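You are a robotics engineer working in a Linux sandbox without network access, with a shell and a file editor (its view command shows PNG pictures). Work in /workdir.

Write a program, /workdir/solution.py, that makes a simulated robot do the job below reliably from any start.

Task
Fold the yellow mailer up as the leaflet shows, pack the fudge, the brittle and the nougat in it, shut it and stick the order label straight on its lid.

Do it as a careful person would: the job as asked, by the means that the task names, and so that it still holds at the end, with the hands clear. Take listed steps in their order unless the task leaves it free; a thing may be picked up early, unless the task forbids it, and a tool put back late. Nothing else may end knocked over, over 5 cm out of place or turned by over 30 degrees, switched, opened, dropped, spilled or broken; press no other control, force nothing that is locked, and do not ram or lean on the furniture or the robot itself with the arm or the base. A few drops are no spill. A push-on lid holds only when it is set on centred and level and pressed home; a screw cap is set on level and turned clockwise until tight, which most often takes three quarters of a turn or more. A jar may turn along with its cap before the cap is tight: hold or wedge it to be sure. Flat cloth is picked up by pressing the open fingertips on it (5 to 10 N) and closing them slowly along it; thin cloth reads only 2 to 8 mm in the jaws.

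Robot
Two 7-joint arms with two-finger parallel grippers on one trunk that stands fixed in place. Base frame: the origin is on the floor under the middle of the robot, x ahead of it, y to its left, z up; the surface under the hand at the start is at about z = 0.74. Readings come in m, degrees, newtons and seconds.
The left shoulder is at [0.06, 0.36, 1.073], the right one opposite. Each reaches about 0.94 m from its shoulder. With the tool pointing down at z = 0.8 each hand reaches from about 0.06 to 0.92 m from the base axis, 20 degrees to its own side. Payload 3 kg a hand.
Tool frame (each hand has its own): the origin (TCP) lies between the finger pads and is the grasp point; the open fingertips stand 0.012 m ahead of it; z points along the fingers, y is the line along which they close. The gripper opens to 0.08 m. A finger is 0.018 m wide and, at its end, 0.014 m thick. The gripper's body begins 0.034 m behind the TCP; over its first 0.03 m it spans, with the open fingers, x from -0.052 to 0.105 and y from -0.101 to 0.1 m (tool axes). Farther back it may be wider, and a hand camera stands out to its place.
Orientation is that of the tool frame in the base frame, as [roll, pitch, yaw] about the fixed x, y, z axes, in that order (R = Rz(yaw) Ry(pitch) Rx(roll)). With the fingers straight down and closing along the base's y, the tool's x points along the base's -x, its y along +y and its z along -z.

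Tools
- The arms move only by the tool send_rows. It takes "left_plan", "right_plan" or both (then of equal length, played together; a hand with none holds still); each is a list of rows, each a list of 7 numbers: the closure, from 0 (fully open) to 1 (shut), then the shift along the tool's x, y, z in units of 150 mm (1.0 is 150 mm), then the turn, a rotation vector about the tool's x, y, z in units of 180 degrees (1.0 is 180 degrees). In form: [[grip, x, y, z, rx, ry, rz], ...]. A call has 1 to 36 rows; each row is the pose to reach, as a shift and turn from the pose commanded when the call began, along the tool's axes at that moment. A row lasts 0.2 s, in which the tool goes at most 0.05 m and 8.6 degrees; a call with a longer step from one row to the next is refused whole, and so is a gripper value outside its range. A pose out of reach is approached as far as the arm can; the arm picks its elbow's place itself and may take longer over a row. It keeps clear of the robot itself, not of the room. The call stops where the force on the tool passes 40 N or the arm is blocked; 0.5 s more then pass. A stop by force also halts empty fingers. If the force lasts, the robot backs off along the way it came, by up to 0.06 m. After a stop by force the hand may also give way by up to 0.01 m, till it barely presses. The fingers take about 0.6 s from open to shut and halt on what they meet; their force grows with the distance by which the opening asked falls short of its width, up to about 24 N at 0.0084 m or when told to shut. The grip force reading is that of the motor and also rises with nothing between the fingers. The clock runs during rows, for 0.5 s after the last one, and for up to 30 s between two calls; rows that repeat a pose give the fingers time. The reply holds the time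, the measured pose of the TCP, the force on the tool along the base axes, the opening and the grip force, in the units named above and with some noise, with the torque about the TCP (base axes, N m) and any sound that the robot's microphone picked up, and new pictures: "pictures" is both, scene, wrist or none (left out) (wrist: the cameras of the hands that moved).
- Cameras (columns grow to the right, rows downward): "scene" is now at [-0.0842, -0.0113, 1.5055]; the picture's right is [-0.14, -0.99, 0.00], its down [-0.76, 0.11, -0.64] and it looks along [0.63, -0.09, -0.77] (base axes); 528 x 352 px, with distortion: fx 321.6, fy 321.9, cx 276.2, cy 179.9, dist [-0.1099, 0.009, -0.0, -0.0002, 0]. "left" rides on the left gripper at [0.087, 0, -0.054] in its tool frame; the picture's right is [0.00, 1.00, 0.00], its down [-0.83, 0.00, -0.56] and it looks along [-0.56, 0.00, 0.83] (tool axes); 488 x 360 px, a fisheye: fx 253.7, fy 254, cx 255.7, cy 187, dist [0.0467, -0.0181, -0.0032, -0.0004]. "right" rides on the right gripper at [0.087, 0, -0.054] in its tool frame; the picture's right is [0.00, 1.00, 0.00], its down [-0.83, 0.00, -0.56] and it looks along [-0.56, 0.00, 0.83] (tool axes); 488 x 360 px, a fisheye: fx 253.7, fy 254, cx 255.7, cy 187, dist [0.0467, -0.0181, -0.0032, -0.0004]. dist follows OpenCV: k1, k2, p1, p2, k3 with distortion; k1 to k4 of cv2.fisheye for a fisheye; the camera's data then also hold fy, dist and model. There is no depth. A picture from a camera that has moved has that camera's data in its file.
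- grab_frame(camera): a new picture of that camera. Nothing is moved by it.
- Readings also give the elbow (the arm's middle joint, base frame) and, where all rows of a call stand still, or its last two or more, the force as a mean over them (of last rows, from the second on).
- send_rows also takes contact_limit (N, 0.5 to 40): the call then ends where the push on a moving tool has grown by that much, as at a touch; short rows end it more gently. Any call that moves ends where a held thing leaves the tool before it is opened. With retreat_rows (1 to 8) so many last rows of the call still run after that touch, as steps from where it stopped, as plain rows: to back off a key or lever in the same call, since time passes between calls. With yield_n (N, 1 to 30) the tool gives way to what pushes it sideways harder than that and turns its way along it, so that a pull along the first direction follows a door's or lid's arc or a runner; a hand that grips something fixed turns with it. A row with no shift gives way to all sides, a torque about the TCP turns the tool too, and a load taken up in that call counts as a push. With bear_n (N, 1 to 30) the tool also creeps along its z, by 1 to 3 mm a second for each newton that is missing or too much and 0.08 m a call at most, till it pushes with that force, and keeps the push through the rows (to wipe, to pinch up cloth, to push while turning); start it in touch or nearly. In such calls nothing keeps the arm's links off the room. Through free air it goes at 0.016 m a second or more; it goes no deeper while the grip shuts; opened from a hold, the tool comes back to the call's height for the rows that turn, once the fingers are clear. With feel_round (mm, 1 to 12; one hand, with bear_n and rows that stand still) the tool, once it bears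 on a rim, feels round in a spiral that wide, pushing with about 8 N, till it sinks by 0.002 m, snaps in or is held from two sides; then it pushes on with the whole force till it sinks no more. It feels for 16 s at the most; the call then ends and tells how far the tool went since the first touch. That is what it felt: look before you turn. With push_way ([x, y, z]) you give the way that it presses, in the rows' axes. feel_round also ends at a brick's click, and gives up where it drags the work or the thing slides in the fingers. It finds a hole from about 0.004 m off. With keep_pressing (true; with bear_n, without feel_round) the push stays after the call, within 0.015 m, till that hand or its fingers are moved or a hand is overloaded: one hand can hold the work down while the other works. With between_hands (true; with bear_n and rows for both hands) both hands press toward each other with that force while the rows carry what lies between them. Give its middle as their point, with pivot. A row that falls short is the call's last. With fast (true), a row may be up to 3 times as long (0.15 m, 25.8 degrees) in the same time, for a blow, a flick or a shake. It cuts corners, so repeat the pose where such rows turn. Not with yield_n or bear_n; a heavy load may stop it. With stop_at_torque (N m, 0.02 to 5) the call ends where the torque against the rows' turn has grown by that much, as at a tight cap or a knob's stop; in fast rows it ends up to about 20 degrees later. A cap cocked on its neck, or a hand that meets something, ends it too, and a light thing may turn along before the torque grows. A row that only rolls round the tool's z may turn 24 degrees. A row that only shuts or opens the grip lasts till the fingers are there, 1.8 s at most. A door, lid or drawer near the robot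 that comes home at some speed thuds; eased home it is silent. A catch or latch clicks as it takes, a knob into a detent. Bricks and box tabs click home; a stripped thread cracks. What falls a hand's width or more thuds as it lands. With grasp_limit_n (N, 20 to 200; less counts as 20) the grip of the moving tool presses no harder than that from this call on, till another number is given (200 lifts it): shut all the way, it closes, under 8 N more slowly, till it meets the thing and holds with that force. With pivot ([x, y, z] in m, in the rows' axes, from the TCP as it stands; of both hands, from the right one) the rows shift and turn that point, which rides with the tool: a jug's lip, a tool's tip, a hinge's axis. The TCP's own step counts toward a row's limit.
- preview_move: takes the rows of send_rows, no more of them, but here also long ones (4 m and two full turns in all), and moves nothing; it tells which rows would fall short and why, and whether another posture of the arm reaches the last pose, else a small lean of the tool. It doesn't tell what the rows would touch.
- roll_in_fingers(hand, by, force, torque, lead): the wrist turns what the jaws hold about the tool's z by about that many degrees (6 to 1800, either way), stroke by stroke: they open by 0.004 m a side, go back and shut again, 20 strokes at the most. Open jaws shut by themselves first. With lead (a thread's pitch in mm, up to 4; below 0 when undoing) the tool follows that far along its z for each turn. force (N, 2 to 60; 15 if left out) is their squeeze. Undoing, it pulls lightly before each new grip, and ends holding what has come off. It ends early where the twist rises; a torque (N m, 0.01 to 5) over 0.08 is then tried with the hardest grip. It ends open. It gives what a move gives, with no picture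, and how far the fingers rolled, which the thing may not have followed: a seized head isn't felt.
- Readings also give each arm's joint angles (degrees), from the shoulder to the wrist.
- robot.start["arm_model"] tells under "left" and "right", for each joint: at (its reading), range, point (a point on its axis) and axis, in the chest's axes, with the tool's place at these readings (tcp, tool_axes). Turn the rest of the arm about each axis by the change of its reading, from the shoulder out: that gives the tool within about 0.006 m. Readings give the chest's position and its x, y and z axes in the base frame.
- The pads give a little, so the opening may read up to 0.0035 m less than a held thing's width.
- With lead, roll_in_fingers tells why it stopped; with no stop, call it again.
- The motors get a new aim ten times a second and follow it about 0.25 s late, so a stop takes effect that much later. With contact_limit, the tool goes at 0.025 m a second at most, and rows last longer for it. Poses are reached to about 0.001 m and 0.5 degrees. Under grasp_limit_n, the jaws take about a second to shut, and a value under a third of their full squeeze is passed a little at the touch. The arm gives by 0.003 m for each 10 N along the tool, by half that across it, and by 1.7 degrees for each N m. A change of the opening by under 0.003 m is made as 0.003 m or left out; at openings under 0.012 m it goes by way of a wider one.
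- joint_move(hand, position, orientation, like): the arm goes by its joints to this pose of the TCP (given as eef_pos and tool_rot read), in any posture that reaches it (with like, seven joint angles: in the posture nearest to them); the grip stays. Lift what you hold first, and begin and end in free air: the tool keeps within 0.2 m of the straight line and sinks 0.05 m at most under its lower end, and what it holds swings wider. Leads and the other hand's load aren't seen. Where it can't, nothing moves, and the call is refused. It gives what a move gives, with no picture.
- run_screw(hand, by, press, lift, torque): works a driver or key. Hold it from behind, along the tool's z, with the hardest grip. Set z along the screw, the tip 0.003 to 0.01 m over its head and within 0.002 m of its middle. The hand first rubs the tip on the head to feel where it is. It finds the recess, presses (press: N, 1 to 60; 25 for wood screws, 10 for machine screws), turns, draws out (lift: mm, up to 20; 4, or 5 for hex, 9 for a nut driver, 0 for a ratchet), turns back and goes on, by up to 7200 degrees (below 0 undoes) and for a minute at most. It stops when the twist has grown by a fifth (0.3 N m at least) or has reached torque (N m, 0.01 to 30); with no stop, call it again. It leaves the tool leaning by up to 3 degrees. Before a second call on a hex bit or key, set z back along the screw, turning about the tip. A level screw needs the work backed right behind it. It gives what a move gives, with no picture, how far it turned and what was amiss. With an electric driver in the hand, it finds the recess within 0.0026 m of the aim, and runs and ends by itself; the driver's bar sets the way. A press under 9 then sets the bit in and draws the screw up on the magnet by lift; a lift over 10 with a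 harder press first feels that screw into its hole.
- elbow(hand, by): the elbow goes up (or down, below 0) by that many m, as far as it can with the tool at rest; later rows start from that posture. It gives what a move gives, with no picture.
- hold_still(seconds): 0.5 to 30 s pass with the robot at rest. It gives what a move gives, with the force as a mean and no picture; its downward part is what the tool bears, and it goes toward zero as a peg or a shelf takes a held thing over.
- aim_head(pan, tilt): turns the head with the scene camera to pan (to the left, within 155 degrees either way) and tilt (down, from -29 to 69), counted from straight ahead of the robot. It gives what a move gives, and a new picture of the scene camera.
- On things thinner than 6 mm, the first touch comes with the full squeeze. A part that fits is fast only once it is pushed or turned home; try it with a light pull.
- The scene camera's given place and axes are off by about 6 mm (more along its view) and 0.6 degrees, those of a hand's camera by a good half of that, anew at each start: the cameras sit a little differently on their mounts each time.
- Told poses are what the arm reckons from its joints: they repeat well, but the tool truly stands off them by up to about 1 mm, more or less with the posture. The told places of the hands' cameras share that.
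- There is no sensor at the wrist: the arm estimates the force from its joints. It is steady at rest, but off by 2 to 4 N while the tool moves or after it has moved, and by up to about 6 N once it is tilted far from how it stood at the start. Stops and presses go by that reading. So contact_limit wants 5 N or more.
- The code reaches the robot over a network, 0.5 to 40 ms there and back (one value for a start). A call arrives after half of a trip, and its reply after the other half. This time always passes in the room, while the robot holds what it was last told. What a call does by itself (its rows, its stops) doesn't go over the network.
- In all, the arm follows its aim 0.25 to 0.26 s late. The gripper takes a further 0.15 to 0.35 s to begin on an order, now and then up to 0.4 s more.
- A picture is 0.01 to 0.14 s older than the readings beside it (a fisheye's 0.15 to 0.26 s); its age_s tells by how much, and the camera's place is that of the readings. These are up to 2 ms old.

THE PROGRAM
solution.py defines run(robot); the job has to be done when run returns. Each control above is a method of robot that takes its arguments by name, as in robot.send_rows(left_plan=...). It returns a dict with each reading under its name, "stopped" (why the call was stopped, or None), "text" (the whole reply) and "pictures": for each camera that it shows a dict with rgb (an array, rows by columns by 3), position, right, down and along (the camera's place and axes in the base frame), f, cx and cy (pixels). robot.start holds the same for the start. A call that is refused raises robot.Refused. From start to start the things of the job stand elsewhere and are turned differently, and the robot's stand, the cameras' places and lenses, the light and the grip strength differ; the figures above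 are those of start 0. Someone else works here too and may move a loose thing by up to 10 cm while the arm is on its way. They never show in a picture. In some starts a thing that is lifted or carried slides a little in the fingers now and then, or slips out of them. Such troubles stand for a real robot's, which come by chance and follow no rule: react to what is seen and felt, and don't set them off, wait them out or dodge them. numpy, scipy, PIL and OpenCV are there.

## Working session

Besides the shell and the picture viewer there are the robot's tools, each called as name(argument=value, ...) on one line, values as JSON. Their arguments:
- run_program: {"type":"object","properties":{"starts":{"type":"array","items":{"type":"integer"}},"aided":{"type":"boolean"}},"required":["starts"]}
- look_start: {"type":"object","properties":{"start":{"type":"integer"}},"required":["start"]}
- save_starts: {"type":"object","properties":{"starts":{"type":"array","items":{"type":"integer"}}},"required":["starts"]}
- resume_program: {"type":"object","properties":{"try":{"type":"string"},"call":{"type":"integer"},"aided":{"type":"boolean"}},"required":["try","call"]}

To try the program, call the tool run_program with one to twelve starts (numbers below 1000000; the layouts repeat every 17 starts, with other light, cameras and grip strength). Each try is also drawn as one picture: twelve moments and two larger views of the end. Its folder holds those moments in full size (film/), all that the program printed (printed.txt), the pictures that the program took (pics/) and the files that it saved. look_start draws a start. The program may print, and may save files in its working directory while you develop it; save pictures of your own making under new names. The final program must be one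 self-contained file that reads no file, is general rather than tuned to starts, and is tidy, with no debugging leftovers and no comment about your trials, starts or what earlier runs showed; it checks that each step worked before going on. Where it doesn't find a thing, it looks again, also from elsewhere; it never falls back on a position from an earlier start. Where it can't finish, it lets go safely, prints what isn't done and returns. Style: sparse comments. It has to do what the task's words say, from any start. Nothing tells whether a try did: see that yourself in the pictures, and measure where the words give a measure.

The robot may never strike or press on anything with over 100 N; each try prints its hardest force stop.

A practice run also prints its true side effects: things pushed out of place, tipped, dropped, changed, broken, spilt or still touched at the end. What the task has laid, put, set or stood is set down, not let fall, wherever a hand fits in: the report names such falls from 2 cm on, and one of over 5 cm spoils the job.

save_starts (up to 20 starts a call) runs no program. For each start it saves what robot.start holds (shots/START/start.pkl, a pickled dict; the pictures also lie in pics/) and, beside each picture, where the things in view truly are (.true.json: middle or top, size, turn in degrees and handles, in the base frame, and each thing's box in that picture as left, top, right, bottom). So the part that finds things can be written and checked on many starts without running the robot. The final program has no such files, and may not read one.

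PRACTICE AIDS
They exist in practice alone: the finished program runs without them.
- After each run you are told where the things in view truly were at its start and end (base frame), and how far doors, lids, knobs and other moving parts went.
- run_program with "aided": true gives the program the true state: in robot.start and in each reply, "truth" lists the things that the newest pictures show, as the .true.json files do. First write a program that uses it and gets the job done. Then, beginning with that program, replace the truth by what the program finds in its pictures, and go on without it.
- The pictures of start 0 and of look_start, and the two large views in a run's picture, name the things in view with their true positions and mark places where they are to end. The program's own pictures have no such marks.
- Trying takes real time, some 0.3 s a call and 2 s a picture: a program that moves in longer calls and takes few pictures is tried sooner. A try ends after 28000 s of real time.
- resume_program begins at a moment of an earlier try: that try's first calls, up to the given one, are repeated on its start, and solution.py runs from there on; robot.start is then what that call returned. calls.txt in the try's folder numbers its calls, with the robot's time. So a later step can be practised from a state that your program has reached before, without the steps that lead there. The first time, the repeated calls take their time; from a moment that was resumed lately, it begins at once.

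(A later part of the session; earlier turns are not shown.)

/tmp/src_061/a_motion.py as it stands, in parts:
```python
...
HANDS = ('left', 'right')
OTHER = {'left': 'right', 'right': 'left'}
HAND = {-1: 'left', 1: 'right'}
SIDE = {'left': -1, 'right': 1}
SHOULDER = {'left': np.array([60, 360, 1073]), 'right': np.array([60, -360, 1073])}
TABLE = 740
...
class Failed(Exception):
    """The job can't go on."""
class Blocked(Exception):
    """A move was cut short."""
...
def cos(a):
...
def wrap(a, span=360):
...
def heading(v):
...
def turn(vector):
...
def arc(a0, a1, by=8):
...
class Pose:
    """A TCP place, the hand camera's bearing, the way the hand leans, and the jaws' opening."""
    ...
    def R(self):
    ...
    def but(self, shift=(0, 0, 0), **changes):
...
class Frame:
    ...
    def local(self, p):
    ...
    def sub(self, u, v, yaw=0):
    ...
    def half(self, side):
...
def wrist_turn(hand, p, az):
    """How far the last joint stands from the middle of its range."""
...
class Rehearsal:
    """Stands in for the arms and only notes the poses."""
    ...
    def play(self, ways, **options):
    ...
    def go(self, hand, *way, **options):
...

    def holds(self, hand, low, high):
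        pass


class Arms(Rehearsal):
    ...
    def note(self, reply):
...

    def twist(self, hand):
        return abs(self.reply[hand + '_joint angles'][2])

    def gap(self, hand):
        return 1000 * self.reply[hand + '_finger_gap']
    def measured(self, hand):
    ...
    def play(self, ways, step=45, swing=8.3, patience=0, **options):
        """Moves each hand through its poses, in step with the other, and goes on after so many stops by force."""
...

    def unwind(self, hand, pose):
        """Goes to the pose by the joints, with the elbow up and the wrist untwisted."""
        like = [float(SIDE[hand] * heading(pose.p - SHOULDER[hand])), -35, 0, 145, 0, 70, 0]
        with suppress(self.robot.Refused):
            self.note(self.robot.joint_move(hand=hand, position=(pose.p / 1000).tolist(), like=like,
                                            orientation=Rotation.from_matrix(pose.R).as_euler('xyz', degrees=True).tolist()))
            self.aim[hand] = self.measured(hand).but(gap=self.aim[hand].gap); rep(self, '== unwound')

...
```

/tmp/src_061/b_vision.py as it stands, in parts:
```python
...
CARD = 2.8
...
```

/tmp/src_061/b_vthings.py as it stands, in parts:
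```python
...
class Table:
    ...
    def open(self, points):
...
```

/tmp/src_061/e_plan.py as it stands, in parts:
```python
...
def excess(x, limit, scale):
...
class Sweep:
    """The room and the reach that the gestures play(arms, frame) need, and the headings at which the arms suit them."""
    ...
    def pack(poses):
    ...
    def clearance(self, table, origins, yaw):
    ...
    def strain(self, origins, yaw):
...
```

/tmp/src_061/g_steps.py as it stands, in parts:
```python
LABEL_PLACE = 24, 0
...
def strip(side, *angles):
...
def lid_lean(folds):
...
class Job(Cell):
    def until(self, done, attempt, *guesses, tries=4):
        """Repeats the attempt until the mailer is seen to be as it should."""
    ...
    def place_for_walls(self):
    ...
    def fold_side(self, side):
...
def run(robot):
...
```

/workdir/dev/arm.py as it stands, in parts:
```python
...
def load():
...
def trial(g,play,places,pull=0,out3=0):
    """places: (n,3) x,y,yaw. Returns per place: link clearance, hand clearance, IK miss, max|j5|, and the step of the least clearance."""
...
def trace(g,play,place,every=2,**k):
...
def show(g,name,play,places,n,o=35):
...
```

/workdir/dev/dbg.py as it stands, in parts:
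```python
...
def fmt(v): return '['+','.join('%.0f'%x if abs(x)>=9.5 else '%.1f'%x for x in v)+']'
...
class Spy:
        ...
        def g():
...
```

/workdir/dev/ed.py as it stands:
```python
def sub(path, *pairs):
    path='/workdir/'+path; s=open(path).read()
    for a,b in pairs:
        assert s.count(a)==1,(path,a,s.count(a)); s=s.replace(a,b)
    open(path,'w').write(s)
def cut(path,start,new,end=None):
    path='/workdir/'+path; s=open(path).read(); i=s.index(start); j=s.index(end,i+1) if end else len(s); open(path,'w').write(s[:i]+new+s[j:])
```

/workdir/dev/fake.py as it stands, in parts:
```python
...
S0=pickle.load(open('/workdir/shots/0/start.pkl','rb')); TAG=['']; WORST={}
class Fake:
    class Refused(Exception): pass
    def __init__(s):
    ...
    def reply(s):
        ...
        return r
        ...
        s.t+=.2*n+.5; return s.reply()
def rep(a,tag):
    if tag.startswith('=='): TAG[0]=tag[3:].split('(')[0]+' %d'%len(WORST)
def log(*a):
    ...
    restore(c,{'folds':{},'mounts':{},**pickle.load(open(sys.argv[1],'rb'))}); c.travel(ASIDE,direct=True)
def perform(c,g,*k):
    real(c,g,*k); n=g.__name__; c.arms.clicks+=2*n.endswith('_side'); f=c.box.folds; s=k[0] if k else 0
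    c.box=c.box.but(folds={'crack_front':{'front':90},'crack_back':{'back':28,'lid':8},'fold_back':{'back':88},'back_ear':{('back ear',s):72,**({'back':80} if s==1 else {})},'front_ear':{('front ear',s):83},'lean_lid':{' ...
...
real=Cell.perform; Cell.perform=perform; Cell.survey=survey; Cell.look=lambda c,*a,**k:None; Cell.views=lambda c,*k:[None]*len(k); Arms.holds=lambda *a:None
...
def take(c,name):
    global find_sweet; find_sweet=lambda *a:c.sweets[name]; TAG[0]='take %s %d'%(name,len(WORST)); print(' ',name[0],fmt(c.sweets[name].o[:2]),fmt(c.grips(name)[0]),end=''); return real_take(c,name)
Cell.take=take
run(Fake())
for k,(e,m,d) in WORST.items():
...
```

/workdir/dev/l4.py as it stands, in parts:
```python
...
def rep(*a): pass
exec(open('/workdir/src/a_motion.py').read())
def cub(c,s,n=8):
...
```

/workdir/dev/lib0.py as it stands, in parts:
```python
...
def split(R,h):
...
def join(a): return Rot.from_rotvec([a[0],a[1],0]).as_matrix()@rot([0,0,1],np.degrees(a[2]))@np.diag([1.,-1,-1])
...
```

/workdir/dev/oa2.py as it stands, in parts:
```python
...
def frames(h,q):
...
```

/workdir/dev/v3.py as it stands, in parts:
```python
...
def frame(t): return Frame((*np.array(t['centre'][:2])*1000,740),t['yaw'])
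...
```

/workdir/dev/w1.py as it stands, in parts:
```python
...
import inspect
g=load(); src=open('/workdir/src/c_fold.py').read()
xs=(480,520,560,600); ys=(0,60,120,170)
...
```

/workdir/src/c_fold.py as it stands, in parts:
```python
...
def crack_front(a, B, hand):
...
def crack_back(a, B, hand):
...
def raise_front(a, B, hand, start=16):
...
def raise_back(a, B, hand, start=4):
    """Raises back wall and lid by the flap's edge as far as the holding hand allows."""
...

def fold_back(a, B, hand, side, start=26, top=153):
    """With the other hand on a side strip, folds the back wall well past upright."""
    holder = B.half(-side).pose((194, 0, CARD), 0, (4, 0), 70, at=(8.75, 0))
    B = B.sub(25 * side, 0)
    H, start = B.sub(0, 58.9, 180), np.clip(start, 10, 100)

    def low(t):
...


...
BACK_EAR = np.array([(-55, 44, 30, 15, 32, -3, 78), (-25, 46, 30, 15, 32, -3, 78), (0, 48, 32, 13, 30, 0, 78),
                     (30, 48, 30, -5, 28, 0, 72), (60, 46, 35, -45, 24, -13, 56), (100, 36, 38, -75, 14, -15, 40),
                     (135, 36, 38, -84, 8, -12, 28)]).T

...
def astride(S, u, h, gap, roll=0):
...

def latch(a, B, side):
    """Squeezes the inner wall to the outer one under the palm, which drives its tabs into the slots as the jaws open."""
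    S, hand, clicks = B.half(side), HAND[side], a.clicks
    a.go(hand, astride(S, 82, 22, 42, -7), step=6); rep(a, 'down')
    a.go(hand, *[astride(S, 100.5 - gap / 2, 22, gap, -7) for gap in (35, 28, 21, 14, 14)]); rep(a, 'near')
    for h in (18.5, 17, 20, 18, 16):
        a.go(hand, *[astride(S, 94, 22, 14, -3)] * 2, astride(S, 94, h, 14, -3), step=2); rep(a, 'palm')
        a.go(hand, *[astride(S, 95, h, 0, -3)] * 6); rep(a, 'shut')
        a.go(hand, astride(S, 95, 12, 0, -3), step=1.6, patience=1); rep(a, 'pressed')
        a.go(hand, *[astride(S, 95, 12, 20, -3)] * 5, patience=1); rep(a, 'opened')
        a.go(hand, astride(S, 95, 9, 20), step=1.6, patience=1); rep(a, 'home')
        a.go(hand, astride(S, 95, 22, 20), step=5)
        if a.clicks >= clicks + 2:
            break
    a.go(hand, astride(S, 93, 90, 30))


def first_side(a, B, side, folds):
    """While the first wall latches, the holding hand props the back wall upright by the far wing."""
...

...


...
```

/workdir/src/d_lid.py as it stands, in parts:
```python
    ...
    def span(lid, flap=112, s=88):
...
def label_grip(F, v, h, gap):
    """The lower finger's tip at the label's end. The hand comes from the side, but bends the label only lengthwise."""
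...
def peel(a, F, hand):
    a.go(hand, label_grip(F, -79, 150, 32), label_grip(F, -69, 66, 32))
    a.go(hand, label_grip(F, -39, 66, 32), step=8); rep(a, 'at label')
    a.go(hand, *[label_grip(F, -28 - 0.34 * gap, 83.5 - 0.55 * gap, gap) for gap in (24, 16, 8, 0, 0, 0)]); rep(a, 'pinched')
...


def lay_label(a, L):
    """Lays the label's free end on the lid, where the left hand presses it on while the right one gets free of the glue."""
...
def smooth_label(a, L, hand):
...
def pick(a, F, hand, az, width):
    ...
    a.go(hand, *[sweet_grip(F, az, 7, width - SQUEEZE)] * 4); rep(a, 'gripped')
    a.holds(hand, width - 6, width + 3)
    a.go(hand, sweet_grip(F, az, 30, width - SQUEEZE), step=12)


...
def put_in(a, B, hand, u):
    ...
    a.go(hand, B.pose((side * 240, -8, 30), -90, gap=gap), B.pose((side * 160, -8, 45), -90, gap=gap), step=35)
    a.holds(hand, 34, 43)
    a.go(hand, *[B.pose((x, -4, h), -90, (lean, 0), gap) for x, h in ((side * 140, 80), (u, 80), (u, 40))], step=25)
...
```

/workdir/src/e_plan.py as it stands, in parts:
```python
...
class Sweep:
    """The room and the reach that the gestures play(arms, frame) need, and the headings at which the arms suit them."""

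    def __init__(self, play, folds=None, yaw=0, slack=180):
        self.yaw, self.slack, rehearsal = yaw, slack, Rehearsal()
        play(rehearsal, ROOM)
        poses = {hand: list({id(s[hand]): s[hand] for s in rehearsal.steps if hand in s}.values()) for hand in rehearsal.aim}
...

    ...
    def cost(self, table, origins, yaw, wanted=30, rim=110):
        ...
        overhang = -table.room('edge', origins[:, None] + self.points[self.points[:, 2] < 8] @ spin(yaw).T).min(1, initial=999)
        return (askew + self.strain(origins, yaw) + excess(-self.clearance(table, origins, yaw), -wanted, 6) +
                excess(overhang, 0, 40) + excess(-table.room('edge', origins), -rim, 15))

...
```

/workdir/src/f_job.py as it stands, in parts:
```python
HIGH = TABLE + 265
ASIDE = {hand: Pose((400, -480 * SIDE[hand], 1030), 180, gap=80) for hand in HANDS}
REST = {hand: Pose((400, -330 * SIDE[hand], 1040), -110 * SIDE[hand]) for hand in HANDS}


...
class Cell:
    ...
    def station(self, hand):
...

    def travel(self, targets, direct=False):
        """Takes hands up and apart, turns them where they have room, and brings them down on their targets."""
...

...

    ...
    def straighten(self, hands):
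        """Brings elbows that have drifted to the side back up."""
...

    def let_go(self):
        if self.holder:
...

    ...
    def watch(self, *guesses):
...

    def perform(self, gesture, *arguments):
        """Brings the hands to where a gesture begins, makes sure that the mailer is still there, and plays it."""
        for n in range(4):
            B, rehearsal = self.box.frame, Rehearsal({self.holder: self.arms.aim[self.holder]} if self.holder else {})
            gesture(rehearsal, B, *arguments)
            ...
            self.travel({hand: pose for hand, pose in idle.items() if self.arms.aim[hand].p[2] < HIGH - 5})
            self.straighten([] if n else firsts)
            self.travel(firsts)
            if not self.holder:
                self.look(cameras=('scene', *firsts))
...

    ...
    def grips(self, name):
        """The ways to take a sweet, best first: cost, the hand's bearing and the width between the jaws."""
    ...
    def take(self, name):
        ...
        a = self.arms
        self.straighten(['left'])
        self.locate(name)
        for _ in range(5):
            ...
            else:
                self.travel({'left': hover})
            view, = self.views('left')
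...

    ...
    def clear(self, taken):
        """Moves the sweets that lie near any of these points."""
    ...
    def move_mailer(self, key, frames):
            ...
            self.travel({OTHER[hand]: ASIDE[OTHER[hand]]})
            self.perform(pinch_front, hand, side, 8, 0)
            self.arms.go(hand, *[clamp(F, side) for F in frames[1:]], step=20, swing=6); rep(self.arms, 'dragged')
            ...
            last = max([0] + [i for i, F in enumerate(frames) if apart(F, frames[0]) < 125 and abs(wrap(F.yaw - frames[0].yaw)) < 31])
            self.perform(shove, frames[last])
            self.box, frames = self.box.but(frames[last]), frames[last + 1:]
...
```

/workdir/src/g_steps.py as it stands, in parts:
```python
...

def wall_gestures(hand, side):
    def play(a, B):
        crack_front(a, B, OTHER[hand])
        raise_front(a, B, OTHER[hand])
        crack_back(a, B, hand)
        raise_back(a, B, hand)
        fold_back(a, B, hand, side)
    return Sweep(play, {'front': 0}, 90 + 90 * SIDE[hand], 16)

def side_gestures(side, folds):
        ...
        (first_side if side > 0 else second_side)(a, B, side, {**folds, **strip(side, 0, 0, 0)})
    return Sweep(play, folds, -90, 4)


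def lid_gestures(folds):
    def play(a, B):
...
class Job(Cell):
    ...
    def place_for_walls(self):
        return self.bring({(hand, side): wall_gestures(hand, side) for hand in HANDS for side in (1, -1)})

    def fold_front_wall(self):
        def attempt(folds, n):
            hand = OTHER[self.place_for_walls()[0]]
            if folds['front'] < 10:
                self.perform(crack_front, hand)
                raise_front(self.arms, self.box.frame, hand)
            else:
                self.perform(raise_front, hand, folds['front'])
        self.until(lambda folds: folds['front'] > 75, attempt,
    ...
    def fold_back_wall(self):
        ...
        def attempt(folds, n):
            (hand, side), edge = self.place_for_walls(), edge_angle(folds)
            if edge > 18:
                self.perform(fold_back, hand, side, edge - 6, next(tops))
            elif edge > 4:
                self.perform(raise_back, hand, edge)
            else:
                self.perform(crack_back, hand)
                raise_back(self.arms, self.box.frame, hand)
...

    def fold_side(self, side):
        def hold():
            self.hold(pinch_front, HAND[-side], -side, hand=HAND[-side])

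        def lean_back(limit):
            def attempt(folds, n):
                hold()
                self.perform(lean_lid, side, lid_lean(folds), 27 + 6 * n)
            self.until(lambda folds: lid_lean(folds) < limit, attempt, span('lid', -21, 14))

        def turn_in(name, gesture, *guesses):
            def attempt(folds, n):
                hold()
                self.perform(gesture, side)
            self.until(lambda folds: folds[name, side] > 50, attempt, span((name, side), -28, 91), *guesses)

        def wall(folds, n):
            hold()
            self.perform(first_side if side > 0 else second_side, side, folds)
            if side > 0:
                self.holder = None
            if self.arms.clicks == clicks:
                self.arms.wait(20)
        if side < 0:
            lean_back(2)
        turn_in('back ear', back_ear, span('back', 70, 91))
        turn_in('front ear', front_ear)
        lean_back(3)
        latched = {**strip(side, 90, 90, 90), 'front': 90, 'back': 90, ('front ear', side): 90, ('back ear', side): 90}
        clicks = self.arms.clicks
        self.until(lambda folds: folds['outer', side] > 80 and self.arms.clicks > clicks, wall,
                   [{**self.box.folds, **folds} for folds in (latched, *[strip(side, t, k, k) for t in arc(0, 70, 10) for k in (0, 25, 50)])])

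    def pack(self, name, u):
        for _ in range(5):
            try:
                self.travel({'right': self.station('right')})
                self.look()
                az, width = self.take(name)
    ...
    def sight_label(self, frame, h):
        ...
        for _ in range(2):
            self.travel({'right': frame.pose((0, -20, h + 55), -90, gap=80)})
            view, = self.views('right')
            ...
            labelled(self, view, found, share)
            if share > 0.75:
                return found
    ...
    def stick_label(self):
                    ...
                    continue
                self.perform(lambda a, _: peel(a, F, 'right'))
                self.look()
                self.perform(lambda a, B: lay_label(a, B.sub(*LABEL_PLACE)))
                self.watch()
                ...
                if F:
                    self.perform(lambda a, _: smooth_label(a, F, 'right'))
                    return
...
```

```bash
cd /workdir; python - <<'EOF'
exec(open('dev/ed.py').read())
sub('src/a_motion.py',
("""    def twist(self, hand):
        return abs(self.reply[hand + '_joint angles'][2])

""",""),
("""    def holds(self, hand, low, high):
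        pass
""","""    def holds(self, hand, low, high, force=0):
        pass
"""))
cut('src/a_motion.py','    def unwind(self','''    def repose(self, hand, out, pose=None):
        """Sets the shoulder so that the elbow swings out by about this angle as the hand goes down, clear of the other arm."""
        q, pose = self.reply[hand + '_joint angles'], pose or self.aim[hand]
        bearing = SIDE[hand] * heading(pose.p - SHOULDER[hand])
        lack = out - (bearing - q[0] + q[2]) / 2
        if abs(lack) > 8 or abs(q[4]) > 45 or pose is not self.aim[hand]:
            out += np.clip(0.15 * lack, -7, 7)
            like = np.array([bearing - out, 0, out, 132, 0, 48, -45 - SIDE[hand] * wrist_turn(hand, pose.p, pose.az)])
            with suppress(self.robot.Refused):
                self.note(self.robot.joint_move(hand=hand, position=(pose.p / 1000).tolist(), like=like.tolist(),
                                                orientation=Rotation.from_matrix(pose.R).as_euler('xyz', degrees=True).tolist()))
                self.aim[hand] = pose.but(gap=self.aim[hand].gap)
                if self.reply['stopped']:
                    self.aim.update({each: self.measured(each).but(gap=self.aim[each].gap) for each in HANDS}); rep(self, 'STOP joint move ' + self.reply['stopped'])

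    def correct(self, hand):
        """Makes up for a hand that hangs in free air somewhere else than it was sent."""
        goal, now = self.aim[hand], self.measured(hand)
        if np.linalg.norm(goal.p - now.p) > 2.2 or np.trace(goal.R.T @ now.R) < 1 + 2 * cos(1.5):
            self.aim[hand] = now.but(gap=goal.gap); log('corrected', hand, fmt(now.p - goal.p))
            self.go(hand, goal)

    def wait(self, seconds):
        self.note(self.robot.hold_still(seconds=seconds))

    def holds(self, hand, low, high, force=0):
        if self.gap(hand) > high or self.reply[hand + '_grip_force'] < force:
            self.wait(1)
        if not low <= self.gap(hand) <= high or self.reply[hand + '_grip_force'] < force:
            raise Blocked('missed the grip')
''')
sub('src/c_fold.py',
("(60, 46, 35, -45, 24, -13, 56), (100, 36, 38, -75, 14, -15, 40),","(60, 46, 35, -45, 25, -13, 56), (100, 36, 38, -75, 24, -15, 40),"),
("(135, 36, 38, -84, 8, -12, 28)","(135, 36, 38, -84, 24, -12, 28)"))
cut('src/c_fold.py','def latch(','''def latch(a, B, side):
    """Brings the inner wall to the outer one and presses on their top with the palm until the tabs click into the slots."""
    S, hand, clicks = B.half(side), HAND[side], a.clicks
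    a.go(hand, astride(S, 82, 22, 42, -7), step=6); rep(a, 'down')
    a.go(hand, *[astride(S, 100.5 - gap / 2, 22, gap, -7) for gap in (35, 28, 21, 16)]); rep(a, 'near')
    for gap, h in ((10.5, 10), (0, 10), (9.5, 7), (0, 7), (11.5, 8), (0, 11)):
        a.go(hand, *[astride(S, 95, 22, gap, -3)] * 6); rep(a, 'shut %s' % gap)
        a.go(hand, astride(S, 95, h, gap, -3), step=1.6, patience=1); rep(a, 'pressed')
        a.go(hand, *[astride(S, 95, h + 2 - 0.5 * i, 20) for i in range(5)], patience=1); rep(a, 'opened')
        a.go(hand, astride(S, 95, 8, 20), step=1.6, patience=1); rep(a, 'home')
        a.go(hand, astride(S, 95, 22, 20), step=5)
        if a.clicks >= clicks + 2:
            break
    a.go(hand, astride(S, 93, 90, 30))


''','def first_side')
s=open('src/d_lid.py').read()
s=s.replace("a.holds(hand, width - 6, width + 3)","a.holds(hand, width - 6, width + 3, 3)").replace("a.holds(hand, 34, 43)","a.holds(hand, 34, 43, 3)")
open('src/d_lid.py','w').write(s)

cut('src/f_job.py','    def travel(','''    def travel(self, targets, elbows=None, direct=False):
        """Takes hands up and apart, turns them where they have room, and brings them down on their targets."""
        a, ways = self.arms, {}

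        def above(hand, pose, other):
            spread = max(0, 260 - SIDE[hand] * (other.p[1] - pose.p[1])) / len(targets)
            return [pose.but((0, 0, np.clip(HIGH - pose.p[2], 0, 40))),
                    Pose((pose.p[0], pose.p[1] - SIDE[hand] * spread, max(pose.p[2], HIGH)), pose.az, gap=pose.gap)]

        def leg(first, **options):
            moving = {hand: way[first:first + 2] for hand, way in ways.items() if any(
                np.linalg.norm(q.p - a.aim[hand].p) + abs(wrap(q.az - a.aim[hand].az)) > 0.1 for q in way[first:first + 2])}
            if moving:
                a.play(moving, **options)
        for hand, target in targets.items():
            now, other = a.aim[hand], OTHER[hand]
            if now.p[2] < HIGH - 5 and np.linalg.norm(now.p - target.p) < 40 and np.trace(now.R.T @ target.R) > 2.9:
                ways[hand] = [now] * 5 + [target]
                continue
            near, over = above(hand, target, targets.get(other, a.aim[other]))
            turn_at = over if direct or abs(wrap(target.az - now.az)) < 30 else over.but(p=self.station(hand).p)
            ways[hand] = [*above(hand, now, a.aim[other]), turn_at, over, near, target]
        leg(0)
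        leg(2, step=90, swing=20, fast=True)
        for hand in targets:
            if elbows is not None and a.aim[hand].p[2] > HIGH - 5:
                a.repose(hand, elbows)
        leg(4)
        for hand in targets if elbows is not None else ():
            a.correct(hand)

    def withdraw(self):
        """Lets go of whatever the fingers hold and draws both hands back, the one that holds the mailer last."""
        a = self.arms
        order = sorted(HANDS, key=lambda hand: (hand == self.holder, -a.aim[hand].p[2]))
        for hand in order:
            for _ in range(3):
                with suppress(Blocked):
                    pose = a.aim[hand]
                    if pose.p[2] < HIGH - 10:
                        u, v, _ = self.box.frame.local(pose.p)
                        off = self.box.frame.R @ (70 * np.sign(u) * (abs(u) > 112), 70 * np.sign(v) * (abs(v) > 72), 0)
                        pose = pose.but((0, 0, 3), gap=np.clip(a.gap(hand) + 10, 22, 80))
                        off = off + (0, 0, 8) if off.any() and pose.p[2] > TABLE + 24 else -50 * pose.R[:, 2]
                        a.go(hand, *[pose] * 4, pose.but(off), pose.but(off + (0, 0, 75)), step=12)
                    break
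        self.holder = None
        for hand in order:
            with suppress(Blocked):
                self.travel({hand: self.station(hand).but(az=a.aim[hand].az)})
            a.repose(hand, 25, self.station(hand))

''','    def let_go(')
sub('src/f_job.py',
("REST = {hand: Pose((400, -330 * SIDE[hand], 1040), -110 * SIDE[hand]) for hand in HANDS}\n",""),
("def perform(self, gesture, *arguments):","def perform(self, gesture, *arguments, elbows=52):"),
("        for n in range(4):\n            B, rehearsal","        for _ in range(4):\n            B, rehearsal"),
("""            self.straighten([] if n else firsts)
            self.travel(firsts)
""","""            self.travel(firsts, elbows)
"""),
("        self.straighten(['left'])\n",""),
("self.travel({'left': hover})","self.travel({'left': hover}, 10)"),
("self.perform(pinch_front, hand, side, 8, 0)","self.perform(pinch_front, hand, side, 8, 0, elbows=15)"),
("self.perform(shove, frames[last])","self.perform(shove, frames[last], elbows=25)"))
sub('src/g_steps.py',
("""    def play(a, B):
        crack_front(a, B, OTHER[hand])
        raise_front(a, B, OTHER[hand])
        crack_back(a, B, hand)
        raise_back(a, B, hand)
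        fold_back(a, B, hand, side)
""","""    def play(a, B):
        crack_front(a, B, OTHER[hand])
        raise_front(a, B, OTHER[hand])
        crack_back(a, B, hand)
        raise_back(a, B, hand)
        fold_back(a, B, hand)
"""),
("def wall_gestures(hand, side):","def wall_gestures(hand):"),
("{(hand, side): wall_gestures(hand, side) for hand in HANDS for side in (1, -1)}","{hand: wall_gestures(hand) for hand in HANDS}"),
("OTHER[self.place_for_walls()[0]]","OTHER[self.place_for_walls()]"),
("self.perform(crack_front, hand)","self.perform(crack_front, hand, elbows=42)"),
("self.perform(raise_front, hand, folds['front'])","self.perform(raise_front, hand, folds['front'], elbows=42)"),
("(hand, side), edge =","hand, edge ="),
("self.perform(fold_back, hand, side, edge - 6, next(tops))","self.perform(fold_back, hand, edge - 6, next(tops), elbows=12)"),
("self.perform(raise_back, hand, edge)","self.perform(raise_back, hand, edge, elbows=22)"),
("self.perform(crack_back, hand)","self.perform(crack_back, hand, elbows=22)"),
("return Sweep(play, folds, -90, 4)\n\n\ndef lid","return Sweep(play, folds, -90, 4, (535, 590, 50))\n\n\ndef lid"),
("return Sweep(play, folds, -90, 4)\n\n\nclass","return Sweep(play, folds, -90, 4, (520, 570, 35))\n\n\nclass"),
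("return Sweep(play, {'front': 0}, 90 + 90 * SIDE[hand], 16)","return Sweep(play, {'front': 0}, 90 + 90 * SIDE[hand], 16, (510, 700, 120))"),
("self.travel({'right': frame.pose((0, -20, h + 55), -90, gap=80)})","self.travel({'right': frame.pose((0, -20, h + 55), -90, gap=80)}, 0)"),
("self.perform(lambda a, _: peel(a, F, 'right'))","self.perform(lambda a, _: peel(a, F, 'right'), elbows=0)"),
("self.perform(lambda a, B: lay_label(a, B.sub(*LABEL_PLACE)))","self.perform(lambda a, B: lay_label(a, B.sub(*LABEL_PLACE)), elbows=0)"),
("self.perform(lambda a, _: smooth_label(a, F, 'right'))","self.perform(lambda a, _: smooth_label(a, F, 'right'), elbows=0)"),
("if share > 0.75:","if share > 0.6:"))
sub('src/c_fold.py',
("def fold_back(a, B, hand, side, start=26, top=153):","def fold_back(a, B, hand, start=26, top=153):"),
("""    holder = B.half(-side).pose((194, 0, CARD), 0, (4, 0), 70, at=(8.75, 0))
    B = B.sub(25 * side, 0)
""","""    holder = B.half(SIDE[hand]).pose((194, 0, CARD), 0, (4, 0), 70, at=(8.75, 0))
    B = B.sub(-25 * SIDE[hand], 0)
"""))
sub('src/e_plan.py',
("""    \"\"\"The room and the reach that the gestures play(arms, frame) need, and the headings at which the arms suit them.\"\"\"

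    def __init__(self, play, folds=None, yaw=0, slack=180):
        self.yaw, self.slack, rehearsal = yaw, slack, Rehearsal()
""","""    \"\"\"The room and the reach that the gestures play(arms, frame) need, and the headings and places that suit the arms.\"\"\"

    def __init__(self, play, folds=None, yaw=0, slack=180, region=(0, 999, 999)):
        self.yaw, self.slack, self.region, rehearsal = yaw, slack, region, Rehearsal()
"""),
("""        return (askew + self.strain(origins, yaw) +""","""        (x, y, _), (near, far, aside) = origins.T, self.region
        astray = excess(-x, -near, 15) + excess(x, far, 15) + excess(abs(y), aside, 25)
        return (askew + astray + self.strain(origins, yaw) +"""))
cut('src/g_steps.py','    def fold_side(self','''    def fold_side(self, side):
        def hold():
            self.hold(pinch_front, HAND[-side], -side, hand=HAND[-side])

        def lean_back(limit):
            def attempt(folds, n):
                hold()
                self.perform(lean_lid, side, lid_lean(folds), 27 + 6 * n)
            self.until(lambda folds: lid_lean(folds) < limit, attempt, span('lid', -21, 14))

        def turn_in(name, gesture, *guesses):
            def attempt(folds, n):
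                hold()
                self.perform(gesture, side)
            self.until(lambda folds: folds[name, side] > 50, attempt, span((name, side), -28, 91), *guesses)
        if side < 0:
            lean_back(2)
        clicks = self.arms.clicks
        for _ in range(3):
            turn_in('back ear', back_ear, span('back', 70, 91))
            turn_in('front ear', front_ear)
            lean_back(3)
            try:
                hold()
                self.perform(first_side if side > 0 else second_side, side, self.box.folds)
                self.holder = self.holder if side < 0 else None
            except Blocked as trouble:
                log('BLOCKED', trouble)
                self.withdraw()
            if self.arms.clicks > clicks:
                upright = ('front', 'back', ('front ear', side), ('back ear', side))
                self.box = self.box.but(folds={**strip(side, 90, 90, 90), **dict.fromkeys(upright, 90)})
                return self.watch(span('lid', -21, 14))
            self.arms.wait(20)
            self.watch([strip(side, t, k, k) for t in arc(0, 70, 10) for k in (0, 25, 50, 65)], span('back', 70, 91))
        raise Failed('a side wall does not latch')

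''','    def pack(self')
EOF
python - <<'EOF'
s=open('/workdir/dev/fake.py').read()
i=s.index('class Fake'); j=s.index('def rep(')
s=s[:i]+'''import arm as M
class Fake:
    class Refused(Exception): pass
    def __init__(s):
        s.q={h:np.array([K.AM[h]['at']],float) for h in HANDS}; s.c={h:[x[0] for x in M.bfk(h,s.q[h])[:2]] for h in HANDS}; s.t=0; s.g={h:80 for h in HANDS}; s.start=s.reply(); s.jm=0
    def reply(s):
        r=dict(stopped=None,text='',time_s=round(s.t,1))
        for h in HANDS: r.update({h+'_eef_pos':s.c[h][0]/1000,h+'_tool_rot':Rotation.from_matrix(s.c[h][1]).as_euler('xyz',degrees=True),h+'_finger_gap':s.g[h]/1000,h+'_contact_force':[0,0,0],h+'_joint angles':s.q[h][0],h+'_grip_force':9})
        return r
    def joint_move(s,hand,position,orientation,like):
        p=1000*np.array(position); R=Rotation.from_euler('xyz',orientation,degrees=True).as_matrix(); q=np.array([like]); q[:,[0,2]]+=.13*(s.q[hand]-q)[:,[0,2]]
        s.q[hand],e=M.bik(hand,q,p[None],R[None],12); s.c[hand]=[p,R]; s.t+=2.8; s.jm+=1; return s.reply()
    def hold_still(s,seconds): s.t+=seconds; return s.reply()
    def send_rows(s,left_plan=None,right_plan=None,fast=False,**k):
        P={h:p for h,p in (('left',left_plan),('right',right_plan)) if p}; n=len(list(P.values())[0]); assert 1<=n<=36 and all(len(p)==n for p in P.values()); base=dict(s.c); m=3 if fast else 1
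        for i in range(n):
            w=WORST.setdefault(TAG[0],[0,0,999,999,None])
            for h in P:
                r=np.array(P[h][i]); p=base[h][0]+base[h][1]@r[1:4]*150; R=base[h][1]@turn(r[4:]*180); p0,R0=s.c[h]; d=Rotation.from_matrix(R0.T@R).as_rotvec(degrees=True)
                assert np.linalg.norm(p-p0)<50*m and np.linalg.norm(d)<8.6*m,TAG
                N=int(max(1,np.ceil(np.linalg.norm(p-p0)/20),np.ceil(np.linalg.norm(d)/5)))
                for t in np.arange(1,N+1)/N:
                    old=s.q[h]; s.q[h],e=M.bik(h,old,(p0+t*(p-p0))[None],(R0@turn(t*d))[None],2); w[1]=max(w[1],abs(old-s.q[h]).max())
                s.c[h]=[p,R]; s.g[h]=80*(1-r[0])
                if e[0]>w[0]: w[0]=e[0]; w[4]=h[0]+fmt(s.q[h][0])+fmt(p) if e[0]>4 else w[4]
            l,hh=M.clearance(s.q,s.g); M.TR.clear(); w[2]=min(w[2],l[0]); w[3]=min(w[3],hh[0])
        s.t+=.2*n+.5; return s.reply()
'''+s[j:]
s=s.replace("def perform(c,g,*k):\n    real(c,g,*k);","def perform(c,g,*k,**o):\n    TAG[0]='to %s %d'%(g.__name__,len(WORST)); real(c,g,*k,**o);")
s=s[:s.index('run(Fake())')]+'''R=Fake(); run(R); print('\\ntime',round(R.t),'joint moves',R.jm)
for k,(e,m,d,hh,q) in WORST.items():
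    if e>4 or m>22 or d<18 or hh<8: print(f'  ! {k}: err {e:.0f} step {m:.0f} links {d:.0f} hands {hh:.0f}',q or '')
'''
s=s.replace("print(' ',name[0],fmt(c.sweets[name].o[:2]),fmt(c.grips(name)[0]),end=''); ","print(name[0],end=' '); ")
open('/workdir/dev/fake.py','w').write(s)
EOF
./mk; ls runs/*/cell0.pkl | awk -F/ '{print $2}' | tr '\n' ' '; time python dev/fake.py /workdir/runs/061_start9/cell0.pkl
```

```text
057_start0 057_start1 057_start11 057_start14 057_start3 057_start9 059_start0 059_start11 059_start14 059_start9 061_start0 061_start1 061_start11 061_start12 061_start13 061_start2 061_start3 061_start4 061_start6 061_start7 061_start8 061_start9 plan rt=5 None 2 [623,-1.9,-166] right 0.0 now 34.0
plan rt=12 ('left', -1) 14 [593,58,-88] None 0.2 now 10321.4
b f plan rt=19 ('left', -1) 3 [563,28,-88] None 0.0 now 13.9
f b n 
time 830 joint moves 32
  ! crack_front 4: err 1 step 7 links 71 hands 0 
  ! to front_ear 27: err 16 step 18 links 113 hands 105 l[-44,9.5,69,148,-18,30,-48][455,157,879]
  ! second_side 30: err 2 step 8 links 69 hands 1 
  ! to pinch_side 42: err 5 step 12 links 107 hands 165 l[-19,11,45,142,-40,22,63][503,121,892]
  ! to <lambda> 52: err 129 step 10 links 410 hands 487 r[34,-61,-63,174,50,4.9,18][384,-346,949]
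  ! <lambda> 53: err 84 step 6 links 660 hands 688 r[49,-66,-83,174,52,-7.6,2.4][384,-346,909]
  ! to <lambda> 54: err 5 step 11 links 77 hands 107 r[38,-36,-48,169,54,12,30][442,-367,967]
real	0m24.401s
user	0m24.308s
sys	0m0.149s
```

```bash
cd /workdir/dev; cat > w3.py <<'EOF'
from arm import *
import json
g=load(); print(np.array(AM['right']['range']).tolist(),np.array(AM['left']['range']).tolist())
L={}
for d in sorted(glob.glob('/workdir/shots/*/'),key=lambda d:int(d.split('/')[-2])):
    n=int(d.split('/')[-2])
    for f in glob.glob(d+'**/*.true.json',recursive=True):
        j=json.load(open(f)); j=j if isinstance(j,list) else j.get('things',j.get('truth'))
        for t in j:
            if t['name']=='order label': L[n%17]=(round(t['centre'][0]*1000),round(t['centre'][1]*1000),round(t['yaw']))
print(L); pickle.dump(L,open('labels.pkl','wb'))
P=g['label_grip'](g['ROOM'],-79,150,32); print(P.p,P.R.round(2),P.az,P.lean)
for o in (-40,-20,0,20,40,60): show(g,f'peel {o}',lambda a,F:g['peel'](a,F,'right'),list(L.values()),len(L),o)
EOF
python w3.py
```

```text
[[-164.0, 164.0], [-99.0, 99.0], [-164.0, 164.0], [6.0, 174.0], [-164.0, 164.0], [-33.0, 179.0], [-209.0, 119.0]] [[-164.0, 164.0], [-99.0, 99.0], [-164.0, 164.0], [6.0, 174.0], [-164.0, 164.0], [-33.0, 179.0], [-209.0, 119.0]]
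{0: (476, -450, -90), 1: (411, -335, -90), 2: (620, -479, -62), 3: (496, -343, -89), 4: (695, -242, -107), 5: (581, -374, -67), 6: (699, -276, -83), 7: (634, -478, -111), 8: (624, -232, -113), 9: (460, -359, -112), 10: (646, -436, -65), 11: (650, -382, -55), 12: (686, -400, -57), 13: (351, -399, -67), 14: (578, -385, -61), 15: (586, -423, -99), 16: (619, -331, -86)}
[ 14.         -73.90289794 909.4643148 ] [[-0.62  0.   -0.79]
 [-0.49  0.79  0.38]
 [ 0.62  0.62 -0.49]] -160.9334378113314 [ 54.95131254 -26.43199135]
peel -40               99/3    X     99/2   99/3   99/3   99/2   99/3   99/3   99/4    X     99/2   99/2   99/2   99/4   99/2   99/3   99/3 
peel -20               99/4    X     99/2   99/4   99/3   99/2   99/3   99/3   99/3    X     99/2   99/2   99/2   99/5   99/2   99/4   99/3 
peel 0                 99/4    X     99/2    X     99/3   99/2   99/3   99/3   99/3    X     99/2   99/2   99/2   99/5   99/2   99/3   99/3 
peel 20                99/3    X     99/2   99/3   99/3   99/2   99/3   99/3   99/3   99/14  99/2   99/2   99/2   99/3   99/2   99/3   99/3 
peel 40                99/3    X     99/2   99/3   99/3   99/2   99/3   99/3   99/3    X     99/2   99/2   99/2   99/3   99/2   99/3   99/3 
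peel 60                99/3    X     99/2   99/3   99/3   99/2   99/3   99/3   99/4    X     99/2   99/2   99/2   99/3   99/2   99/3   99/3 
```

```bash
cd /workdir; python - <<'EOF'
exec(open('dev/ed.py').read())
sub('src/d_lid.py',
("    a.go(hand, label_grip(F, -79, 150, 32), label_grip(F, -69, 66, 32))\n",
 "    a.go(hand, label_grip(F.sub(80, 0), -69, 140, 32), label_grip(F.sub(45, 0), -69, 80, 32), label_grip(F, -66, 66, 32))\n"))
sub('src/g_steps.py',
("def turn_in(name, gesture, *guesses):","def turn_in(name, gesture, elbows, *guesses):"),
("self.perform(gesture, side)\n","self.perform(gesture, side, elbows=elbows)\n"),
("back_ear, span('back'","back_ear, 52, span('back'"),
("turn_in('front ear', front_ear)","turn_in('front ear', front_ear, 36)"))
EOF
./mk; f(){ for s in "$@"; do echo "== $s: $(python dev/fake.py /workdir/runs/$s/cell0.pkl 2>&1 | sed -E 's/rt=[0-9]+ //' | grep -v 'crack_front.*hands 0\|second_side.*hands 1')"; done; }; f 061_start{0,1,2,3,4,6} > /tmp/f1 & f 061_start{7,8,9,11,12,13} > /tmp/f2; wait; cat /tmp/f1 /tmp/f2
```

```text
== 061_start0: plan None 11 [648,-94,13] left 0.0 now 10160.1
n b f plan ('left', -1) 18 [543,26,-89] None 0.0 now 10607.8
f b n 
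time 850 joint moves 32
  ! first_side 23: err 5 step 9 links 60 hands 13 l[-88,11,100,144,21,34,-95][514,224,942]
  ! to front_ear 30: err 5 step 15 links 106 hands 105 l[-24,12,53,152,-25,23,-38][408,129,839]
  ! to pinch_side 37: err 4 step 10 links 51 hands 86 r[-21,8.2,55,138,-23,31,52][488,-70,930]
  ! to pinch_side 43: err 6 step 15 links 85 hands 167 l[-23,9.0,49,145,-39,21,62][486,120,892]
  ! <lambda> 56: err 4 step 14 links 69 hands 22 r[23,-2.7,15,143,30,22,82][474,-40,979]
== 061_start1: plan None 12 [543,85,-164] right 0.0 now 10274.1
f b plan ('left', -1) 13 [588,70,-92] None 0.6 now 10304.3
b plan ('left', -1) 4 [558,25,-86] None 0.0 now 11.2
f b n 
time 862 joint moves 32
  ! take nougat 38: err 8 step 20 links 77 hands 103 l[-5.8,11,3.5,168,-33,1.2,-20][366,324,778]
  ! to pinch_side 45: err 5 step 13 links 98 hands 163 r[-16,4.2,50,142,-17,29,44][474,-76,927]
  ! to <lambda> 55: err 5 step 7 links 413 hands 486 r[25,-10,-69,162,53,64,-18][355,-433,899]
  ! <lambda> 56: err 5 step 9 links 633 hands 699 r[33,5.4,-71,161,67,72,-29][353,-416,869]
== 061_start2: plan None 15 [548,-91,-14] left 0.0 now 10304.4
b n f plan ('left', -1) 13 [548,-31,-86] None 0.0 now 10326.0
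f b n 
time 875 joint moves 36
  ! pinch_front 17: err 19 step 15 links 187 hands 153 l[-53,7.6,92,138,-7.8,41,-40][439,43,966]
  ! to pinch_side 39: err 6 step 14 links 38 hands 86 r[-22,10,46,144,-38,19,54][499,-130,892]
  ! to pinch_side 45: err 16 step 20 links 120 hands 163 r[-25,-5.3,56,149,0.4,25,26][465,-132,927]
  ! bend_flap 52: err 5 step 15 links 68 hands 13 r[-7.9,-0.7,31,138,-20,21,-54][574,-139,1005]
== 061_start3: plan None 7 [644,42,-163] right 0.0 now 10083.5
plan ('left', -1) 15 [584,72,-79] None 4.3 now 10301.4
n f plan ('left', -1) 3 [584,42,-85] None 0.0 now 3.5
f plan ('left', -1) 3 [554,27,-85] None 0.0 now 6.0
f b n 
time 878 joint moves 34
  ! to pinch_side 47: err 5 step 13 links 92 hands 163 l[-21,10,48,144,-40,22,67][490,117,892]
== 061_start4: plan None 15 [585,93,168] right 0.0 now 10196.5
plan ('left', -1) 17 [540,48,-96] None 0.2 now 10599.3
n plan ('left', -1) 4 [540,3.1,-90] None 0.0 now 7.7
f b n 
time 855 joint moves 34
  ! crack_back 10: err 5 step 10 links 40 hands 42 r[-83,10,98,144,4.3,31,-67][521,-208,944]
  ! back_ear 18: err 6 step 14 links 26 hands 38 r[18,8.8,15,141,27,12,-25][519,-76,913]
  ! to front_ear 30: err 14 step 16 links 111 hands 105 l[-32,10,55,154,-24,22,-51][417,166,839]
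  ! front_ear 31: err 4 step 10 links 125 hands 50 l[-42,-10,65,148,16,38,-86][469,198,928]
  ! to pinch_side 39: err 5 step 12 links 57 hands 86 r[-15,11,45,142,-40,22,65][484,-92,892]
  ! to pinch_side 45: err 10 step 17 links 89 hands 167 r[-20,-2.9,56,147,-6.8,27,41][449,-92,927]
  ! <lambda> 58: err 4 step 14 links 70 hands 22 r[24,-5.2,12,146,32,22,79][470,-62,979]
== 061_start6: plan None 11 [587,4.1,-16] left 0.0 now 10225.5
f n plan ('left', -1) 14 [542,49,-94] None 0.0 now 10305.7
f plan ('left', -1) 2 [557,34,-88] None 0.0 now 5.0
f b n 
time 877 joint moves 34
  ! pinch_front 16: err 11 step 21 links 253 hands 248 l[-84,12,111,149,-11,34,-58][445,138,926]
  ! back_ear 20: err 5 step 12 links 34 hands 38 r[14,10,18,140,26,13,-26][525,-76,913]
  ! to front_ear 32: err 13 step 16 links 110 hands 105 l[-31,10,55,154,-24,22,-48][416,163,839]
  ! front_ear 33: err 4 step 10 links 122 hands 50 l[-42,-11,65,148,16,38,-84][467,197,928]
  ! to pinch_side 47: err 5 step 13 links 97 hands 165 l[-21,10,47,144,-40,21,62][498,127,892]
  ! <lambda> 60: err 4 step 14 links 67 hands 22 r[11,-0.0,26,140,29,23,81][489,-32,979]
== 061_start7: plan None 5 [624,-112,9.2] left 0.0 now 25.0
f b n plan ('left', -1) 17 [564,-37,-87] None 0.0 now 10566.1
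f b n 
time 829 joint moves 29
  ! pinch_front 13: err 7 step 9 links 120 hands 137 l[-40,-8.8,78,131,11,51,-56][456,39,1005]
  ! to pinch_side 35: err 5 step 12 links 67 hands 86 r[-25,12,48,142,-41,21,56][513,-135,892]
  ! to pinch_side 41: err 20 step 18 links 123 hands 164 r[-33,-3.2,62,148,-2.8,26,29][479,-137,927]
  ! bend_flap 48: err 4 step 14 links 68 hands 13 r[-11,1.5,32,135,-22,22,-52][589,-145,1005]
  ! shut_lid 50: err 4 step 11 links 63 hands 52 l[-10,-12,39,155,-0.5,22,33][457,163,942]
== 061_start8: plan None 3 [536,82,162] right 0.3 now 128.7
n f plan ('left', -1) 17 [506,67,-102] None 8.5 now 10679.6
plan ('left', -1) 3 [536,37,-90] None 0.0 now 8.5
n plan ('left', -1) 4 [506,82,-84] None 9.4 now 77.2
f b n 
time 861 joint moves 33
  ! crack_back 8: err 5 step 9 links 38 hands 42 r[-86,0.0,110,129,-0.0,51,-66][536,-148,1005]
  ! back_ear 16: err 248 step 16 links 13 hands 37 r[-28,38,72,97,146,-33,-209][506,-163,1005]
  ! to front_ear 17: err 187 step 7 links 36 hands 105 r[-24,23,67,110,156,-33,-209][429,-136,1005]
  ! to front_ear 30: err 6 step 15 links 102 hands 105 l[-25,10,53,154,-22,21,-42][402,142,839]
  ! to pinch_side 45: err 18 step 25 links 64 hands 162 l[-90,-10,121,159,1.6,5.2,36][441,171,852]
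  ! bend_flap 52: err 3 step 10 links 17 hands 13 
  ! to <lambda> 55: err 10 step 15 links 361 hands 422 r[19,-4.4,6.0,134,0.6,50,119][506,-148,1005]
  ! <lambda> 58: err 5 step 15 links 75 hands 22 r[29,-1.2,16,141,28,21,85][441,14,979]
== 061_start9: plan None 2 [623,-1.9,-166] right 0.0 now 34.0
plan ('left', -1) 14 [593,58,-88] None 0.2 now 10321.4
b f plan ('left', -1) 3 [563,28,-88] None 0.0 now 13.9
f b n 
time 825 joint moves 30
  ! to pinch_side 42: err 5 step 12 links 107 hands 165 l[-19,11,45,142,-40,22,63][503,121,892]
  ! to <lambda> 52: err 76 step 7 links 410 hands 487 r[13,-49,-57,174,32,24,26][366,-424,948]
  ! <lambda> 53: err 39 step 6 links 660 hands 688 r[31,-51,-83,174,39,17,5.5][366,-424,899]
  ! to <lambda> 54: err 5 step 11 links 77 hands 107 r[39,-37,-49,170,52,11,32][442,-367,967]
== 061_start11: plan None 9 [582,-13,14] left 0.0 now 10098.0
f n plan ('left', -1) 18 [537,47,-88] None 0.0 now 10620.1
f b b n 
time 853 joint moves 32
  ! first_side 22: err 7 step 14 links 51 hands 13 l[-83,5.1,91,146,43,37,-116][505,244,921]
  ! back_ear 28: err 5 step 9 links 51 hands 38 l[-20,4.7,43,146,35,17,-46][524,173,913]
  ! to front_ear 29: err 5 step 14 links 108 hands 105 l[-20,7.3,48,156,-16,20,-45][399,148,839]
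  ! to pinch_side 43: err 25 step 21 links 76 hands 166 l[-32,6.7,57,148,-38,19,61][478,140,892]
  ! <lambda> 56: err 5 step 15 links 70 hands 22 r[24,-1.4,16,142,29,21,84][468,-19,979]
== 061_start12: plan None 4 [608,-67,11] left 0.0 now 94.3
b n plan ('left', -1) 17 [548,8.1,-85] None 0.0 now 10586.0
f b n 
time 813 joint moves 28
  ! pinch_front 12: err 11 step 27 links 159 hands 164 l[-69,1.1,105,145,5.5,33,-54][437,80,926]
  ! back_ear 26: err 5 step 11 links 53 hands 38 l[-3.5,7.0,30,143,30,14,-35][529,132,913]
  ! to pinch_side 34: err 4 step 11 links 57 hands 86 r[-18,14,46,140,-42,23,60][500,-91,892]
  ! to pinch_side 40: err 7 step 15 links 93 hands 163 r[-26,0.1,60,145,-10,27,37][465,-94,927]
== 061_start13: plan None 15 [508,-46,-8.6] left 0.0 now 10260.9
b n plan ('left', -1) 13 [523,-46,-81] None 4.6 now 10374.3
plan ('left', -1) 2 [538,-46,-87] None 0.0 now 2.5
f b n 
time 867 joint moves 35
  ! to fold_back 13: err 50 step 10 links 157 hands 225 l[-78,-3.2,87,128,4.4,51,-93][582,279,1005]
  ! pinch_front 16: err 5 step 8 links 205 hands 186 l[-26,-7.2,70,139,13,42,-45][407,18,966]
  ! to front_ear 21: err 5 step 14 links 117 hands 105 r[-23,6.5,49,157,-15,20,-60][407,-171,839]
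  ! take fudge 37: err 41 step 16 links 105 hands 96 l[-7.6,-16,13,174,11,18,34][342,354,852]
  ! to pinch_side 40: err 13 step 18 links 54 hands 86 r[-29,7.4,52,148,-37,18,53][488,-144,892]
  ! to pinch_side 46: err 13 step 25 links 115 hands 164 r[-22,-9.1,54,152,7.0,25,22][453,-146,927]
  ! bend_flap 53: err 5 step 16 links 66 hands 13 r[0.5,-3.3,22,141,-19,21,-55][563,-153,1005]
  ! shut_lid 55: err 66 step 10 links 56 hands 52 r[-10,-27,0.0,174,0.0,28,-35][328,-406,882]
  ! to <lambda> 56: err 42 step 6 links 466 hands 564 r[-10,-37,0.0,174,0.0,39,-35][328,-406,922]
```

```bash
cd /workdir/dev; cat > w3.py <<'EOF'
from arm import *
g=load(); L=pickle.load(open('labels.pkl','rb')); lg=g['label_grip']
P=[L[k] for k in (1,3,9,13,0,8,4)]+[(440,-350,-115),(400,-330,-105)]
def mk(v0,s,h0,h1):
    def peel(a,F):
        hand='right'; low=lg(F,v0,h1,32); top=low.but((0,0,h0-h1),lean=low.lean*s)
        a.go(hand,top,low,lg(F,v0,66,32),lg(F,-39,66,32),*[lg(F,-28-0.34*gap,83.5-0.55*gap,gap) for gap in (24,8,0)],lg(F,-24,92,0),lg(F,-4,124,0),lg(F,-4,165,0))
    return peel
for v0,s,h0,h1 in ((-54,.3,130,80),):
  for o in (-45,-30,-15,0,15,30,45,60):
    r=trial(g,mk(v0,s,h0,h1),P,out3=o)[0]; print(v0,s,o,' '.join(f'{c[2]:3.0f}/{c[3]:<2.0f}' for c in r))
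EOF
python w3.py
```

```text
-54 0.3 -45  36/5    0/3   13/7   15/4    0/3    0/10   0/7   64/9   96/10
-54 0.3 -30  51/5    0/5   30/7   22/4    0/5    0/11   0/8   70/9  118/10
-54 0.3 -15  64/6    0/8   36/8   31/6    0/6    0/12   0/9   92/8  175/9 
-54 0.3 0  42/6    0/7    4/12  28/4    0/5    0/16   2/19  73/11 159/8 
-54 0.3 15  18/6    0/6    0/11  16/3    0/5   40/10   0/6    0/15  86/13
-54 0.3 30   0/5    0/6    0/9    5/3    0/4   40/6    0/4    0/10  53/8 
-54 0.3 45   0/5    0/5    0/8    0/3    0/4   56/4    0/4    0/9   43/7 
-54 0.3 60   0/4    0/4    0/7    0/3    0/3   72/4    0/4    0/7   34/6 
```

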